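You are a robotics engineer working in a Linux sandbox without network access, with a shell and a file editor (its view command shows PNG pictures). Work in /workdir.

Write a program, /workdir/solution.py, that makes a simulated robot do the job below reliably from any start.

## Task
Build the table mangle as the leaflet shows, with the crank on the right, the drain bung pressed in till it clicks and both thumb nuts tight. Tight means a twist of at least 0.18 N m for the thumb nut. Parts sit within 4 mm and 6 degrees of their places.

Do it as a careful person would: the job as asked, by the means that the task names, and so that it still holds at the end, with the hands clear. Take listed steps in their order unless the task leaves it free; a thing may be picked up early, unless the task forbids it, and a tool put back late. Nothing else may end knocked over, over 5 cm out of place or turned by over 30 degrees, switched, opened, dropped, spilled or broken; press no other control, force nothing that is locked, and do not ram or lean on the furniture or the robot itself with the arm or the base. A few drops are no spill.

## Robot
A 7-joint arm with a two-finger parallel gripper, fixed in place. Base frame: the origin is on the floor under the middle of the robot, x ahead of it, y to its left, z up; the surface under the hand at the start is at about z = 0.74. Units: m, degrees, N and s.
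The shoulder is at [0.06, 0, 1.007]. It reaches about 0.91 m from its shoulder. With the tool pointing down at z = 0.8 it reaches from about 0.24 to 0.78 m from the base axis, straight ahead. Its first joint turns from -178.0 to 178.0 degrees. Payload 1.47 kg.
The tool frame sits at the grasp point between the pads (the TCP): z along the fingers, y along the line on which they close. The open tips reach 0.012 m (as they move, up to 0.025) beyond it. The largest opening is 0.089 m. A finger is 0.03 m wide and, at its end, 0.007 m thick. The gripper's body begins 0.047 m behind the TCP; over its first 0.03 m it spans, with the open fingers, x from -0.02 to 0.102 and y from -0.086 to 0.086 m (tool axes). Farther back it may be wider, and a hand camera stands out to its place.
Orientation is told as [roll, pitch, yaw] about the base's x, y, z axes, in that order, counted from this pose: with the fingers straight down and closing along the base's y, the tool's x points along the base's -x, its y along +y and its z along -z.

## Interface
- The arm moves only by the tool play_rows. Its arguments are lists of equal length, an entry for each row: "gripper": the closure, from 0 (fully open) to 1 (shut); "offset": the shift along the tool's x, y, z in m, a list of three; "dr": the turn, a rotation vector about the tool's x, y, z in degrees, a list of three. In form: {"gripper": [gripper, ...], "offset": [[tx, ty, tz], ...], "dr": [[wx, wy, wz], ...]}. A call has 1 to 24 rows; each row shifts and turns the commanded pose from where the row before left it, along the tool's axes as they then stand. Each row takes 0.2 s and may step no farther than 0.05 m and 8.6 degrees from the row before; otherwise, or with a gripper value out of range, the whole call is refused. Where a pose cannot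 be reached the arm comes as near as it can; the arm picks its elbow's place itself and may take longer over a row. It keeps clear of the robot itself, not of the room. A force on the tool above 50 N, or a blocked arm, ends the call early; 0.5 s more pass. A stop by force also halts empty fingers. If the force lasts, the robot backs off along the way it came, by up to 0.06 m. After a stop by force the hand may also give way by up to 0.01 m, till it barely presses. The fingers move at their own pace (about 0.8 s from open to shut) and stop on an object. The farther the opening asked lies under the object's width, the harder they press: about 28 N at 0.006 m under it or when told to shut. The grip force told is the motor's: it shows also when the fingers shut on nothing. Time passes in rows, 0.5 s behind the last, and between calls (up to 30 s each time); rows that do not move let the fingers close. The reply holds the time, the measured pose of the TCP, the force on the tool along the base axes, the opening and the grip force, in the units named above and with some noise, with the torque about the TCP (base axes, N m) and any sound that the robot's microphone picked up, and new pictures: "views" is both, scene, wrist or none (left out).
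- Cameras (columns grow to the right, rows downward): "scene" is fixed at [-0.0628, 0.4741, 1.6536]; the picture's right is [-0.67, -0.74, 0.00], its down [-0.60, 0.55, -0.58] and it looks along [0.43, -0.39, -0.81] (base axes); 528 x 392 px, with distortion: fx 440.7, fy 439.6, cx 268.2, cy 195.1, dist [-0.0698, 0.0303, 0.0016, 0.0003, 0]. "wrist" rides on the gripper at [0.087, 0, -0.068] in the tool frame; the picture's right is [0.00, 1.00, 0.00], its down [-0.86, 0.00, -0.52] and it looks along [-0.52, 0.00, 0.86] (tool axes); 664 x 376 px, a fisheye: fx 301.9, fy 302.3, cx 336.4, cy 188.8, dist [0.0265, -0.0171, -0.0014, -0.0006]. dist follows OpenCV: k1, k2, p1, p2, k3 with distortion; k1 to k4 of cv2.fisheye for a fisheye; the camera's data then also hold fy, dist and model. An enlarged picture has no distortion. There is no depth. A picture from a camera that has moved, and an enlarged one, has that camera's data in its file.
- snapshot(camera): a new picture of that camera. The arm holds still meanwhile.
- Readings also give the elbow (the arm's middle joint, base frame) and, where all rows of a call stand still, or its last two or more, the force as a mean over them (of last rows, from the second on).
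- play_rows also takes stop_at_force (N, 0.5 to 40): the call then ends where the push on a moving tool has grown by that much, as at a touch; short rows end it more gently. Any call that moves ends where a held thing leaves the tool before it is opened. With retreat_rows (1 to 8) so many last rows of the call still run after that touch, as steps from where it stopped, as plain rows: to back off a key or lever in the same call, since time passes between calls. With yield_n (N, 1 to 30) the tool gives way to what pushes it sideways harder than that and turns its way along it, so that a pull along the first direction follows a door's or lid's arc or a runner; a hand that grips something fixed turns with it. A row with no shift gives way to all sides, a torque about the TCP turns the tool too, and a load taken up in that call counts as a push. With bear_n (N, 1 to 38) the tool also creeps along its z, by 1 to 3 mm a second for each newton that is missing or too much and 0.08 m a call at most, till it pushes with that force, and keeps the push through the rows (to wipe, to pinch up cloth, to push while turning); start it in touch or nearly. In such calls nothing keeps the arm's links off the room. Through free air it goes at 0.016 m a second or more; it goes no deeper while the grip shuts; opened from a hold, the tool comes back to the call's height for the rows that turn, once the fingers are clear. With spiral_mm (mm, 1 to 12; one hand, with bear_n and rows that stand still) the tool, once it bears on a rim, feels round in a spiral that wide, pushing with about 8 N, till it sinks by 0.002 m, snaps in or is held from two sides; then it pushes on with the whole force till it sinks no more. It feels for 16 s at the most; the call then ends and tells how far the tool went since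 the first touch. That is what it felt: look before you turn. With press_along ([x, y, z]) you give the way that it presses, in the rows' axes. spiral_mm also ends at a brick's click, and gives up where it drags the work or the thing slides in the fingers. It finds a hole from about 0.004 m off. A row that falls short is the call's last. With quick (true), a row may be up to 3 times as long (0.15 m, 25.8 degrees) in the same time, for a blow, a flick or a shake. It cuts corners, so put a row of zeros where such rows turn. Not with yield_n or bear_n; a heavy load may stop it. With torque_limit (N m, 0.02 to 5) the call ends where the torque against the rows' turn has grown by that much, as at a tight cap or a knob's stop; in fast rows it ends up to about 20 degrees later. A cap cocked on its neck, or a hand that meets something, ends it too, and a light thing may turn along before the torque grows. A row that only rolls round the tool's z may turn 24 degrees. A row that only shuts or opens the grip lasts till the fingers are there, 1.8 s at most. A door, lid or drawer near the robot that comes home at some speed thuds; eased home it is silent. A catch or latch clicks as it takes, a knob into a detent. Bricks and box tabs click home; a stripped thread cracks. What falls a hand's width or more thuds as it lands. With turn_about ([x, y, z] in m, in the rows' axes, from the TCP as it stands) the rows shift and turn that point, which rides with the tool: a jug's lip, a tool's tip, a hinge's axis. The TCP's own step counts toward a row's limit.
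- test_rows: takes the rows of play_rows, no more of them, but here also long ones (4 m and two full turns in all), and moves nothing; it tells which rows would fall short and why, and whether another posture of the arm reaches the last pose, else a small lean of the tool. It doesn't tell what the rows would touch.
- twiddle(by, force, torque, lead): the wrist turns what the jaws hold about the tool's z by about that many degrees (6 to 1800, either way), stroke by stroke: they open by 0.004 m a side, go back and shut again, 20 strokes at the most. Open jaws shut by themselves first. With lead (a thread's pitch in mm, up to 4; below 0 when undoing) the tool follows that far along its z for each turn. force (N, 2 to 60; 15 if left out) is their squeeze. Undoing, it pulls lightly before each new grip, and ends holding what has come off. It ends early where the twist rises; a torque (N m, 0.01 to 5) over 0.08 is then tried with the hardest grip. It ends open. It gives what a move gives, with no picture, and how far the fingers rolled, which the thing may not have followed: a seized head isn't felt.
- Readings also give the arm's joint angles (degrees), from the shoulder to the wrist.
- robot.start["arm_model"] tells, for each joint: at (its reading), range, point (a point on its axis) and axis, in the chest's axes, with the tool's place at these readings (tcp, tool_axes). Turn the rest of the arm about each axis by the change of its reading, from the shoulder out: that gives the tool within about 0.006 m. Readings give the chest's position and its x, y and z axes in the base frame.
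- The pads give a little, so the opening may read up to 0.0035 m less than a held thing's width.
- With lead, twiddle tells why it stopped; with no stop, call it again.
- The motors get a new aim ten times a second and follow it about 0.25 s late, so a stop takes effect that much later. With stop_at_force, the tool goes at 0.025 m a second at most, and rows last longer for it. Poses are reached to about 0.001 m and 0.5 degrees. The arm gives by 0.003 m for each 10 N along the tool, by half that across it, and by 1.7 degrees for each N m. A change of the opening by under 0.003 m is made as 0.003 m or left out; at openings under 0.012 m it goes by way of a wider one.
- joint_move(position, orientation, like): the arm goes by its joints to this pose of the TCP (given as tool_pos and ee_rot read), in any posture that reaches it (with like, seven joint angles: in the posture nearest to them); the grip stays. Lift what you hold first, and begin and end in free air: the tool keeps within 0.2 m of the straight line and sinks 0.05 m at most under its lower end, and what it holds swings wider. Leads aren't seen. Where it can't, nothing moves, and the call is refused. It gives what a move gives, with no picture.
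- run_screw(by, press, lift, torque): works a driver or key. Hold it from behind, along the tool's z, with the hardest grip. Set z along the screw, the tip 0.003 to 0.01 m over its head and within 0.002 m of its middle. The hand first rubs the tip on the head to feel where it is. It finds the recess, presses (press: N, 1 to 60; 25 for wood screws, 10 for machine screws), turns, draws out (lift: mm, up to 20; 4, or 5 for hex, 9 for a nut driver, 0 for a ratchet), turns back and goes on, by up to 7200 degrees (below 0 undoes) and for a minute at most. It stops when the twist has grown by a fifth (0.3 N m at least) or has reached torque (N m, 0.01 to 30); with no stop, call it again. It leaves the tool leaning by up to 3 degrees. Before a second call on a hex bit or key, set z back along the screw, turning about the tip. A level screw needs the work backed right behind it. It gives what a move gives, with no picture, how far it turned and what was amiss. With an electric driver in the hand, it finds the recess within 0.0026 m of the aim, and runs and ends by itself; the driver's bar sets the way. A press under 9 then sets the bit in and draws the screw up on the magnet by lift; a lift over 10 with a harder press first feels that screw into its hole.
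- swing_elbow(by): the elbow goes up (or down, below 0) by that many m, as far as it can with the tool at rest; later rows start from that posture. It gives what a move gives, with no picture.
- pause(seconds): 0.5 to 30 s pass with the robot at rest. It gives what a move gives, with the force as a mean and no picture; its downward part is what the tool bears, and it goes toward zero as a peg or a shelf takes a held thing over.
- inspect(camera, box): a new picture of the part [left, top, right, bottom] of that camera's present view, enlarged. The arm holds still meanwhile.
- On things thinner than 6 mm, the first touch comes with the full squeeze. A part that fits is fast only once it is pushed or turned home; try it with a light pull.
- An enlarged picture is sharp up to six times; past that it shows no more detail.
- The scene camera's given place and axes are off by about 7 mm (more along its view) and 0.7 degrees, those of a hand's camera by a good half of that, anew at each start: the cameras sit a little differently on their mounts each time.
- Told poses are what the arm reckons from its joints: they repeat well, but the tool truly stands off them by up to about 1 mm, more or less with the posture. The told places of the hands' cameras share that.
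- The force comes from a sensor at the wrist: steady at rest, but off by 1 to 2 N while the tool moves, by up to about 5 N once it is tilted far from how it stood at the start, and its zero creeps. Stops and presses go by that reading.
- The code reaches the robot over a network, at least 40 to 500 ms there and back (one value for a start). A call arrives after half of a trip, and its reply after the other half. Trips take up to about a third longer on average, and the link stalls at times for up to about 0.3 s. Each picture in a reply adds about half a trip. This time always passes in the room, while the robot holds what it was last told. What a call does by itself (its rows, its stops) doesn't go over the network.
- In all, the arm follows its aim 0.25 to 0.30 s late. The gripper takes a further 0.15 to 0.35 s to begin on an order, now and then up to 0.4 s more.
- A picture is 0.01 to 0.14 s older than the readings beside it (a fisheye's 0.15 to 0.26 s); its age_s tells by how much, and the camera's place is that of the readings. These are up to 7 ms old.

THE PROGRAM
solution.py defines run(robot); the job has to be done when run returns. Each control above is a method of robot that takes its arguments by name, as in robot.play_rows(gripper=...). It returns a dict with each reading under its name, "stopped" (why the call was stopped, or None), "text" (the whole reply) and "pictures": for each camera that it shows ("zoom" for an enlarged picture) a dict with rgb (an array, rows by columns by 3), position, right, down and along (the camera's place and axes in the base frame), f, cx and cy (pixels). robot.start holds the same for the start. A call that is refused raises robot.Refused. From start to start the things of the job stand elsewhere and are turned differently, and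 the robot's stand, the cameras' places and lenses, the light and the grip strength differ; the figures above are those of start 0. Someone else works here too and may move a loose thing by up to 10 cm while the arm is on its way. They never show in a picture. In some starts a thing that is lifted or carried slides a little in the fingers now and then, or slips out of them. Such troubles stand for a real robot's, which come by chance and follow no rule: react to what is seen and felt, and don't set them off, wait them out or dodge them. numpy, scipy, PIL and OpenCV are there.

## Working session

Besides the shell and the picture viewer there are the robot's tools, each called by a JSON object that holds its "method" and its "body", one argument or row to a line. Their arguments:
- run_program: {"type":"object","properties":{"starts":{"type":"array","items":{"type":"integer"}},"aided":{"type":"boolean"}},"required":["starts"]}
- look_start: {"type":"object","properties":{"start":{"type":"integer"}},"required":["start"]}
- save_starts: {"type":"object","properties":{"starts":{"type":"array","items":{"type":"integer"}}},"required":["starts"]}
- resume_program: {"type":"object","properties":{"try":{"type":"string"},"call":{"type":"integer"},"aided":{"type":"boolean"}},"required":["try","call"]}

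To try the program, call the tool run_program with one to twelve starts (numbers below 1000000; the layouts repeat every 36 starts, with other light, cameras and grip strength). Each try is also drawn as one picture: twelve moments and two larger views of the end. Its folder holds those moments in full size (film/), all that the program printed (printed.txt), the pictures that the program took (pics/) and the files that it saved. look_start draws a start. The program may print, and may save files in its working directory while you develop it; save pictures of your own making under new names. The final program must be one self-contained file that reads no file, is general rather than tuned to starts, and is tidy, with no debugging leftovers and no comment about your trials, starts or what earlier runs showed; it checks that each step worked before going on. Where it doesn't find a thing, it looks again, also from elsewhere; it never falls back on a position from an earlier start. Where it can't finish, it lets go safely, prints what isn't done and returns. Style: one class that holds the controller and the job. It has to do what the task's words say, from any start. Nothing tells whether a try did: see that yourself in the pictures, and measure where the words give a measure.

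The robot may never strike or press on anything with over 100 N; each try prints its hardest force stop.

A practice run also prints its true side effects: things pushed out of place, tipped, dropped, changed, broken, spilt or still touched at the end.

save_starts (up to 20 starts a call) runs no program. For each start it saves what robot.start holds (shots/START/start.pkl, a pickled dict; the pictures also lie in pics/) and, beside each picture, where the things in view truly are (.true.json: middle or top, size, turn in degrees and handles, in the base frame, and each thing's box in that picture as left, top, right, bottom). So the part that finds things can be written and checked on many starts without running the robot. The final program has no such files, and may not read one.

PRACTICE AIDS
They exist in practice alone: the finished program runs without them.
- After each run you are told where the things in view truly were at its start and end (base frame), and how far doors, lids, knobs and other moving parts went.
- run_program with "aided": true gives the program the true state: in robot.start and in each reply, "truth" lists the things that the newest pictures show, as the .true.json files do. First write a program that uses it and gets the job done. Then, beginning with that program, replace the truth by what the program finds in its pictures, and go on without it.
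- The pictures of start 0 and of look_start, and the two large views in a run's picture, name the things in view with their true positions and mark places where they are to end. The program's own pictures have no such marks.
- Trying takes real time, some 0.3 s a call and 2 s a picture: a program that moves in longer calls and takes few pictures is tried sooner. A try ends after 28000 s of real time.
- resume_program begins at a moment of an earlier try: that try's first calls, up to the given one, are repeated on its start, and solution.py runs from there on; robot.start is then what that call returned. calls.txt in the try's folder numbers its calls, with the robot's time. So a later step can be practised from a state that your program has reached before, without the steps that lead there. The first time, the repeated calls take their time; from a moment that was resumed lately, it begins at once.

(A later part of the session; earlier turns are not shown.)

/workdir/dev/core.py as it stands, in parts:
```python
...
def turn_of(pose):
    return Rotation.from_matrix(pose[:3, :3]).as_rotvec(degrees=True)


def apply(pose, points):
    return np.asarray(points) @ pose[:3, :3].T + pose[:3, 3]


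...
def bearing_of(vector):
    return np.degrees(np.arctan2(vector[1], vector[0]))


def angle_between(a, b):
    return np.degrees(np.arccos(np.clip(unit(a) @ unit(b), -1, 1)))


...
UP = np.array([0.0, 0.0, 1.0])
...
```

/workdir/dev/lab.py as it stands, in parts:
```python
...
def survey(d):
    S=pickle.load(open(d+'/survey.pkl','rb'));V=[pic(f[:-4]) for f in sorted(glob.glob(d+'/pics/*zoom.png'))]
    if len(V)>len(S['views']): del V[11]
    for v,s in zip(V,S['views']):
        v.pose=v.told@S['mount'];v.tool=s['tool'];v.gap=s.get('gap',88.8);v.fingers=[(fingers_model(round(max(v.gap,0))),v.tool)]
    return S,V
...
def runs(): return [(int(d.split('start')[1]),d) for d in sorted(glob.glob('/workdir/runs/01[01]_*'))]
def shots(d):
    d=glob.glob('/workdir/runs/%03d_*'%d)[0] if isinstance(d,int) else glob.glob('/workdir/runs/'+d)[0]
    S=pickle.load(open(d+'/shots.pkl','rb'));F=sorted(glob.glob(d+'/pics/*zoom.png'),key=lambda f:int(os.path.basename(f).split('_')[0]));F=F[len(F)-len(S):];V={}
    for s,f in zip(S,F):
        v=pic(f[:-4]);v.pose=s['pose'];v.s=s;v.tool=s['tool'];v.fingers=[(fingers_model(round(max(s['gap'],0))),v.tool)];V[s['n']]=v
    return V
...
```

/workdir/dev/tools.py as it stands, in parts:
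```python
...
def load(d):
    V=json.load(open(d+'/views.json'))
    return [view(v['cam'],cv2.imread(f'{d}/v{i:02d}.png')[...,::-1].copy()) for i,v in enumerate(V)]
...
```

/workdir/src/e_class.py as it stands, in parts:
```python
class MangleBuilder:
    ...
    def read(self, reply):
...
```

View /tmp/a.png

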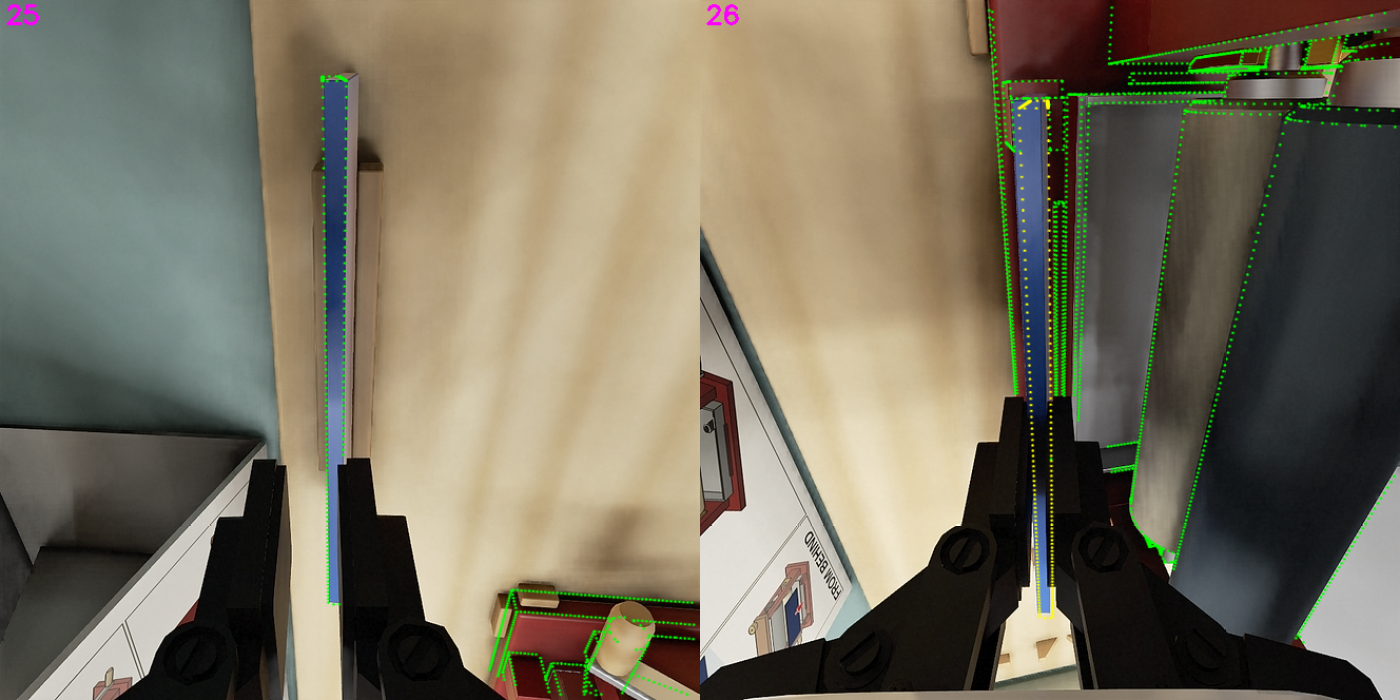

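```bash
cd /workdir; cat > dev/t8.py <<'E'
exec(open('/workdir/dev/lab.py').read())
S=pickle.load(open('/workdir/runs/018_start0/state_13.pkl','rb'))
print(S['camera'].round(3),S['mount'].round(4),turn_of(S['mount']))
for r in (16,17,18):
  for n,v in shots(r).items():
    if v.s['held']:
        d=inv(v.tool)@v.told@inv(S['camera'])
        print(r,n,v.s['held'][0],d[:3,3].round(2),turn_of(d).round(2))
E
python3 dev/t8.py; grep -h "hold pic" runs/01[678]*/printed.txt | cut -c1-70; cat runs/018_start0/pics/435_zoom.json
```

```text
[[ -0.     -0.855  -0.518  85.599]
 [  1.     -0.     -0.     -0.549]
 [ -0.     -0.518   0.855 -68.2  ]
 [  0.      0.      0.      1.   ]] [[ 9.9990e-01 -1.0800e-02 -1.1000e-03  3.0511e+00]
 [ 1.0800e-02  9.9990e-01  9.6000e-03 -2.5700e-02]
 [ 1.0000e-03 -9.6000e-03  1.0000e+00 -1.3296e+00]
 [ 0.0000e+00  0.0000e+00  0.0000e+00  1.0000e+00]] [-0.54879902 -0.06199116  0.62070587]
16 12 pan [0.31 0.98 0.11] [0.01 0.04 0.01]
16 17 bung [0.38 0.74 0.07] [-0.02  0.05 -0.03]
16 21 bung [0.85 1.33 0.17] [-0.02  0.15 -0.02]
16 24 bearing [1.62 1.31 0.22] [0.05 0.11 0.03]
16 27 bearing [ 1.4   0.77 -0.13] [ 0.03  0.13 -0.01]
16 30 crank roller [ 1.89 -0.07  0.1 ] [0.01 0.04 0.04]
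16 33 plain roller [1.56 0.05 0.29] [ 0.01 -0.    0.05]
16 36 block [1.47 1.34 0.08] [-0.04  0.05  0.04]
16 37 block [1.48 1.14 0.13] [-0.02  0.13 -0.03]
16 38 block [1.5  1.37 0.32] [0.06 0.08 0.06]
16 39 block [1.39 1.09 0.51] [0.06 0.07 0.05]
16 40 block [1.55 1.26 0.17] [0.07 0.05 0.06]
16 41 block [1.79 1.03 0.2 ] [-0.    0.09  0.02]
17 3 block [ 1.49  1.1  -0.04] [0.06 0.11 0.07]
17 6 block [1.74 1.19 0.17] [-0.03  0.05  0.03]
17 9 spring [1.59 0.89 0.17] [-0.01  0.08 -0.01]
17 10 spring [1.67 1.22 0.52] [-0.    0.05 -0.02]
17 11 spring [1.67 1.08 0.41] [-0.03  0.04  0.04]
17 12 spring [1.97 1.18 0.33] [0.   0.11 0.01]
17 13 spring [1.66 1.32 0.44] [ 0.06  0.05 -0.02]
17 14 spring [1.41 1.16 0.3 ] [-0.04  0.1   0.03]
18 3 spring [1.5  1.   0.54] [ 0.04  0.07 -0.04]
18 6 spring [1.83 1.21 0.09] [0.04 0.03 0.04]
18 9 bar [1.59 0.08 0.27] [0.07 0.04 0.06]
18 12 nut [1.77 0.2  0.18] [0.02 0.05 0.06]
18 13 nut [1.67 0.12 0.2 ] [ 0.06  0.04 -0.  ]
18 14 nut [1.76 0.2  0.03] [-0.    0.08  0.  ]
18 15 nut [ 0.59 -0.4   0.01] [0.02 0.04 0.05]
18 16 nut [ 1.85  0.47 -0.06] [0.08 0.09 0.07]
18 19 nut [1.9  0.01 0.08] [ 0.    0.05 -0.03]
18 20 nut [ 1.52 -0.11  0.15] [0.05 0.   0.06]
18 21 nut [1.51 0.   0.44] [0.01 0.05 0.02]
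18 22 nut [0.55 0.01 0.13] [-0.05  0.08  0.01]
18 23 nut [1.58 1.26 0.12] [0.04 0.09 0.02]
18 26 guard [ 1.65 -0.2   0.39] [ 0.02  0.08 -0.03]
   76    hold pic 12 0.87 622 [-0.7  0.1 -0.8] [-0.2 -0.2 -0.3]
  134    hold pic 17 0.65 246 [-1.5  0.2 -0.2] [ 0.1 -0.  -0.2]
  175    hold pic 21 0.64 207 [0.1 0.3 0.3] [ 0.9  0.2 -0.5]
  235    hold pic 24 0.88 553 [ 0.5  0.6 -0.8] [ 0.3  0.5 -0. ]
  264    hold pic 27 0.82 500 [ 0.2  0.1 -0.3] [ 0.2  0.4 -0. ]
  300    hold pic 30 0.90 173 [-0.4 -0.8 -1. ] [-0.1  0.3 -0. ]
  348    hold pic 33 0.94 190 [ 1.5 -0.7 -0.5] [-0.  -0.4  0. ]
  388    hold pic 36 0.73 450 [ 1.   0.6 -0.5] [-0.   3.   0.1]
  395    hold pic 37 0.69 450 [-0.2 -0.1  0.4] [-0.1  0.4 -0.2]
  409    hold pic 38 0.66 450 [-0.   0.2  0.3] [-0.   0.1 -0. ]
  416    hold pic 39 0.66 449 [-0.1 -0.3  0.1] [-0.1  0.1 -0.1]
  425    hold pic 40 0.64 450 [ 0.1  0.2 -0.3] [-0.   0.1 -0. ]
  437    hold pic 41 0.66 450 [ 0.3 -0.2  0. ] [-0.1  0.1 -0.1]
  390    hold pic 3 0.83 509 [ 0.9  0.4 -1.5] [ 0.   0.1 -0. ]
  432    hold pic 6 0.85 466 [ 1.3  0.5 -0.9] [ 0.   0.1 -0. ]
  496    hold pic 9 0.63 223 [-1.7  0.3 -0.6] [  0.2 -11.7   0. ]
  510    hold pic 10 0.77 212 [-1.4  0.3  1. ] [0.  0.1 0. ]
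  523    hold pic 11 0.69 216 [ 0.1 -0.1 -0.2] [ 0.2 -4.9  0. ]
  536    hold pic 12 0.64 206 [ 0.7  0.3 -0.6] [-0. -0. -0.]
  543    hold pic 13 0.64 206 [-1.5 -0.   1.5] [ 0. -0.  0.]
  552    hold pic 14 0.58 206 [ 0.2  0.  -0.4] [0.  0.1 0. ]
  478    hold pic 3 0.69 121 [-0.  -0.1  0.1] [ 0. -0. -0.] alt 0.69/0
  513    hold pic 6 0.71 89 [ 0.   0.6 -1. ] [ 0.3  0.  -0. ] alt 0.41
  554    hold pic 9 0.97 248 [ 0.  -0.7  0.2] [ 0. -0.  0.] alt 0.97/0
  588    hold pic 12 0.55 255 [-0.  -0.5  0. ] [ 0. -0. -0.] alt 0.55/
  786    hold pic 19 0.54 276 [ 0.  -0.7 -0.2] [-0. -0.  0.] alt 0.54/
 1002    hold pic 26 0.57 316 [ 0.  -1.3  0.4] [-0.  -0.1  0.7] alt 0.
{"position": [0.4954, -0.0589, 0.9327], "right": [-0.984, 0.0032, 0.1785], "down": [0.095, 0.8557, 0.5087], "along": [-0.1512, 0.5174, -0.8422], "f": 398.1, "cx": 330.4, "cy": 331.3, "age_s": 0.185}
```

```bash
cd /workdir; cat > dev/t8.py <<'E'
exec(open('/workdir/dev/lab.py').read())
np.set_printoptions(suppress=True,linewidth=200)
def go(V,verbose=False):
    A=[];b=[]
    for v in V:
        A.append(np.c_[v.tool[:3,:3],np.eye(3)]);b.append(v.told[:3,3]-v.tool[:3,3])
        if verbose: print(v.tool[:3,3].round(),round(bearing_of(v.tool[:3,0])),round(angle_between(v.tool[:3,2],-UP)),(v.told[:3,3]-apply(v.tool,[87,0,-68])).round(2))
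    A=np.vstack(A);b=np.concatenate(b);x=np.linalg.lstsq(A,b,rcond=None)[0];print(x.round(2),(A@x-b).std().round(3),len(V))
go([v for r in (16,17,18) for v in shots(r).values()][:34],True)
go([v for r in (16,17,18) for v in shots(r).values()])
for n,d in runs(): go(survey(d)[1])
E
python3 dev/t8.py
```

```text
[ 410.   41. 1060.] 6 20 [ 0.29 -0.73 -0.06]
[ 408.  151. 1042.] 94 0 [ 0.81 -1.15 -0.1 ]
[ 496.  183. 1042.] 20 0 [ 0.12 -0.63  0.15]
[ 501. -106. 1041.] -12 0 [ 0.19 -0.68  0.  ]
[ 422.  -87. 1042.] -85 0 [ 0.63 -0.13  0.2 ]
[467. 325. 984.] 35 10 [ 0.18 -0.83  0.18]
[476.  32. 985.] 4 10 [ 0.35 -0.68 -0.13]
[ 472. -263.  984.] -29 10 [-0.   -0.37  0.1 ]
[365. 351. 985.] 44 10 [ 0.22 -0.66  0.15]
[357. 343. 955.] 44 10 [ 0.07 -0.72 -0.15]
[331. 294. 816.] 90 0 [ 0.64 -0.84 -0.1 ]
[413.   2. 953.] 90 0 [ 0.45 -1.14  0.15]
[392.  28. 962.] 4 25 [ 0.05 -0.84  0.42]
[344. 104. 982.] 17 10 [ 0.25 -0.65  0.13]
[316. 103. 916.] 38 10 [ 0.21 -0.81  0.04]
[302.  92. 826.] -52 0 [ 0.34 -0.35  0.2 ]
[536. 118. 803.] 107 0 [ 0.43 -0.99  0.21]
[581. 129. 982.] 12 10 [ 0.35 -0.68 -0.32]
[541. 121. 878.] 18 10 [ 0.27 -0.92  0.01]
[543.  99. 827.] 108 57 [ 0.65 -0.55 -0.2 ]
[402. -15. 816.] 30 32 [-0.06 -0.86  0.6 ]
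[ 472. -209.  988.] -24 10 [ 0.58 -0.78 -0.09]
[ 437. -229.  835.] -49 0 [ 0.24 -0.31  0.05]
[410. 135. 973.] 0 0 [ 0.08 -0.86  0.15]
[ 468. -167.  988.] -20 10 [ 0.17 -0.48 -0.05]
[ 434. -151.  839.] -1 20 [ 0.03 -0.7   0.04]
[420. -76. 973.] 0 20 [ 0.03 -0.24  0.54]
[ 357. -250.  996.] -35 10 [ 0.49 -0.2   0.01]
[ 306. -170.  857.] -90 0 [ 0.75 -0.32 -0.05]
[411.  56. 962.] -90 0 [ 0.55 -0.44  0.16]
[ 488.  324. 1001.] 34 10 [ 0.46 -0.77  0.25]
[452. 274. 858.] 90 0 [ 0.67 -1.    0.  ]
[412.  54. 963.] -90 0 [ 0.41 -0.16 -0.1 ]
[ 500. -306.  990.] -32 10 [ 0.33 -0.23 -0.05]
[ 86.6   -0.02 -67.64   0.56  -0.63   0.45] 0.153 34
[ 86.58   0.   -67.63   0.55  -0.63   0.47] 0.16 81
[ 86.67  -0.01 -68.35  -0.65  -0.6   -0.26] 0.147 10
[ 86.45  -0.07 -67.02   0.79  -0.23   1.09] 0.145 10
[ 86.55   0.07 -67.62   0.43   0.54   0.52] 0.123 15
[ 86.58  -0.06 -67.64   0.64  -0.23   0.49] 0.15 15
[ 86.62  -0.03 -68.16  -0.86   0.21  -0.08] 0.123 15
[ 86.63  -0.06 -68.    -0.09   0.63   0.05] 0.125 15
[ 86.49   0.08 -67.97   0.02   0.87   0.14] 0.152 15
[ 86.48   0.05 -67.09  -0.96   0.15   1.08] 0.123 15
[ 86.56   0.07 -67.03   0.68  -0.77   1.17] 0.096 15
```

```bash
cd /workdir
python3 - <<'E'
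import json
for c in ('scene',):
    d=json.load(open('/workdir/shots/5/pics/000_scene.true.json'))
    for x in d['things']: print({k:v for k,v in x.items() if k!='box'})
E
cat dev/t6.py | head -30
```

```text
{'name': 'drip pan', 'centre': [0.078, 0.53, 0.759], 'size': [0.176, 0.086, 0.02], 'yaw': -45.0, 'tilt': 0, 'foot_top_z': [0.749, 0.769]}
{'name': 'crank roller', 'centre': [0.453, 0.14, 0.771], 'size': [0.074, 0.044, 0.287], 'yaw': 45.0, 'tilt': 90, 'foot_top_z': [0.737, 0.804]}
{'name': 'plain roller', 'centre': [0.177, 0.601, 0.776], 'size': [0.044, 0.044, 0.228], 'yaw': 45.0, 'tilt': 90, 'foot_top_z': [0.754, 0.798]}
{'name': 'bronze bearing', 'centre': [0.477, 0.265, 0.762], 'size': [0.025, 0.031, 0.026], 'yaw': -45.0, 'tilt': 0, 'foot_top_z': [0.749, 0.775]}
{'name': 'pressure block', 'centre': [0.577, 0.298, 0.765], 'size': [0.025, 0.031, 0.033], 'yaw': 150.0, 'tilt': 0, 'foot_top_z': [0.749, 0.782]}
{'name': 'pressure spring', 'centre': [0.55, 0.348, 0.76], 'size': [0.016, 0.016, 0.022], 'yaw': -33.0, 'tilt': 0, 'foot_top_z': [0.749, 0.771]}
{'name': 'bronze bearing', 'centre': [0.509, 0.188, 0.762], 'size': [0.025, 0.031, 0.026], 'yaw': -48.0, 'tilt': 0, 'foot_top_z': [0.749, 0.775]}
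{'name': 'pressure block', 'centre': [0.594, 0.136, 0.765], 'size': [0.025, 0.031, 0.033], 'yaw': 28.0, 'tilt': 0, 'foot_top_z': [0.749, 0.782]}
{'name': 'pressure spring', 'centre': [0.532, 0.267, 0.76], 'size': [0.016, 0.016, 0.022], 'yaw': -152.0, 'tilt': 0, 'foot_top_z': [0.749, 0.771]}
{'name': 'top bar', 'centre': [0.23, 0.661, 0.763], 'size': [0.24, 0.056, 0.012], 'yaw': -45.0, 'tilt': 0, 'foot_top_z': [0.757, 0.769]}
{'name': 'splash guard', 'centre': [0.64, 0.301, 0.779], 'size': [0.17, 0.005, 0.06], 'yaw': -45.0, 'tilt': 0, 'foot_top_z': [0.749, 0.809]}
{'name': 'thumb nut', 'centre': [0.629, 0.247, 0.757], 'size': [0.03, 0.03, 0.016], 'yaw': 67.0, 'tilt': 0, 'foot_top_z': [0.749, 0.765]}
{'name': 'thumb nut', 'centre': [0.654, 0.187, 0.757], 'size': [0.03, 0.03, 0.016], 'yaw': -45.0, 'tilt': 0, 'foot_top_z': [0.749, 0.765]}
{'name': 'drain bung', 'centre': [0.19, 0.366, 0.757], 'size': [0.017, 0.017, 0.026], 'yaw': 165.0, 'tilt': 90, 'foot_top_z': [0.747, 0.767]}
{'name': 'mangle frame', 'centre': [0.342, 0.385, 0.846], 'size': [0.25, 0.128, 0.195], 'yaw': -45.0, 'tilt': 0, 'foot_top_z': [0.749, 0.944]}
{'name': 'mangle board', 'centre': [0.354, 0.396, 0.751], 'size': [0.8, 0.33, 0.023], 'yaw': -45.0, 'tilt': 0, 'foot_top_z': [0.74, 0.763]}
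exec(open('/workdir/dev/lab.py').read())
D=pickle.load(open('/workdir/runs/015_start0/hand.pkl','rb'))
V=[view_of(p) for p,_,_ in D]
hand=model_of(hand_solids(),3)
# rectify onto the tool's y-z plane (or x-z for the last)
ims=[]
dx=np.array(eval(sys.argv[1])) if len(sys.argv)>1 else np.zeros(3)
for i,((p,T,g),v) in enumerate(zip(D,V)):
    v.pose=v.pose@shift(*dx)
    a=np.arange(-110,110,0.45);z=np.arange(-210,40,0.45);A,Z=np.meshgrid(a,z)
    P=np.dstack([0*A,A,Z]) if i<5 else np.dstack([A,0*A,Z])
    im=sample((255*(p['rgb'][...,::-1]/255)**0.55).astype(np.uint8),project(v,apply(T,P)))
    k=1 if i<5 else 0
    for m in (hand,fingers_model(round(max(g,0)))):
        for c in m.corners:
            q=np.c_[(c[:,k]+110)/0.45,(c[:,2]+210)/0.45].astype(np.float32); h=cv2.convexHull(q).astype(int); cv2.polylines(im,[h],True,(0,255,0),1)
    for t in range(-100,101,20): cv2.line(im,(int((t+110)/.45),0),(int((t+110)/.45),8 if t else 20),(0,0,255),1)
    for t in range(-200,41,20): cv2.putText(im,str(t),(0,int((t+210)/.45)+4),0,.4,(0,0,255),1)
    print(g,apply(inv(T),v.pose[:3,3]).round())
    ims.append(im)
sheet(ims,3)
```

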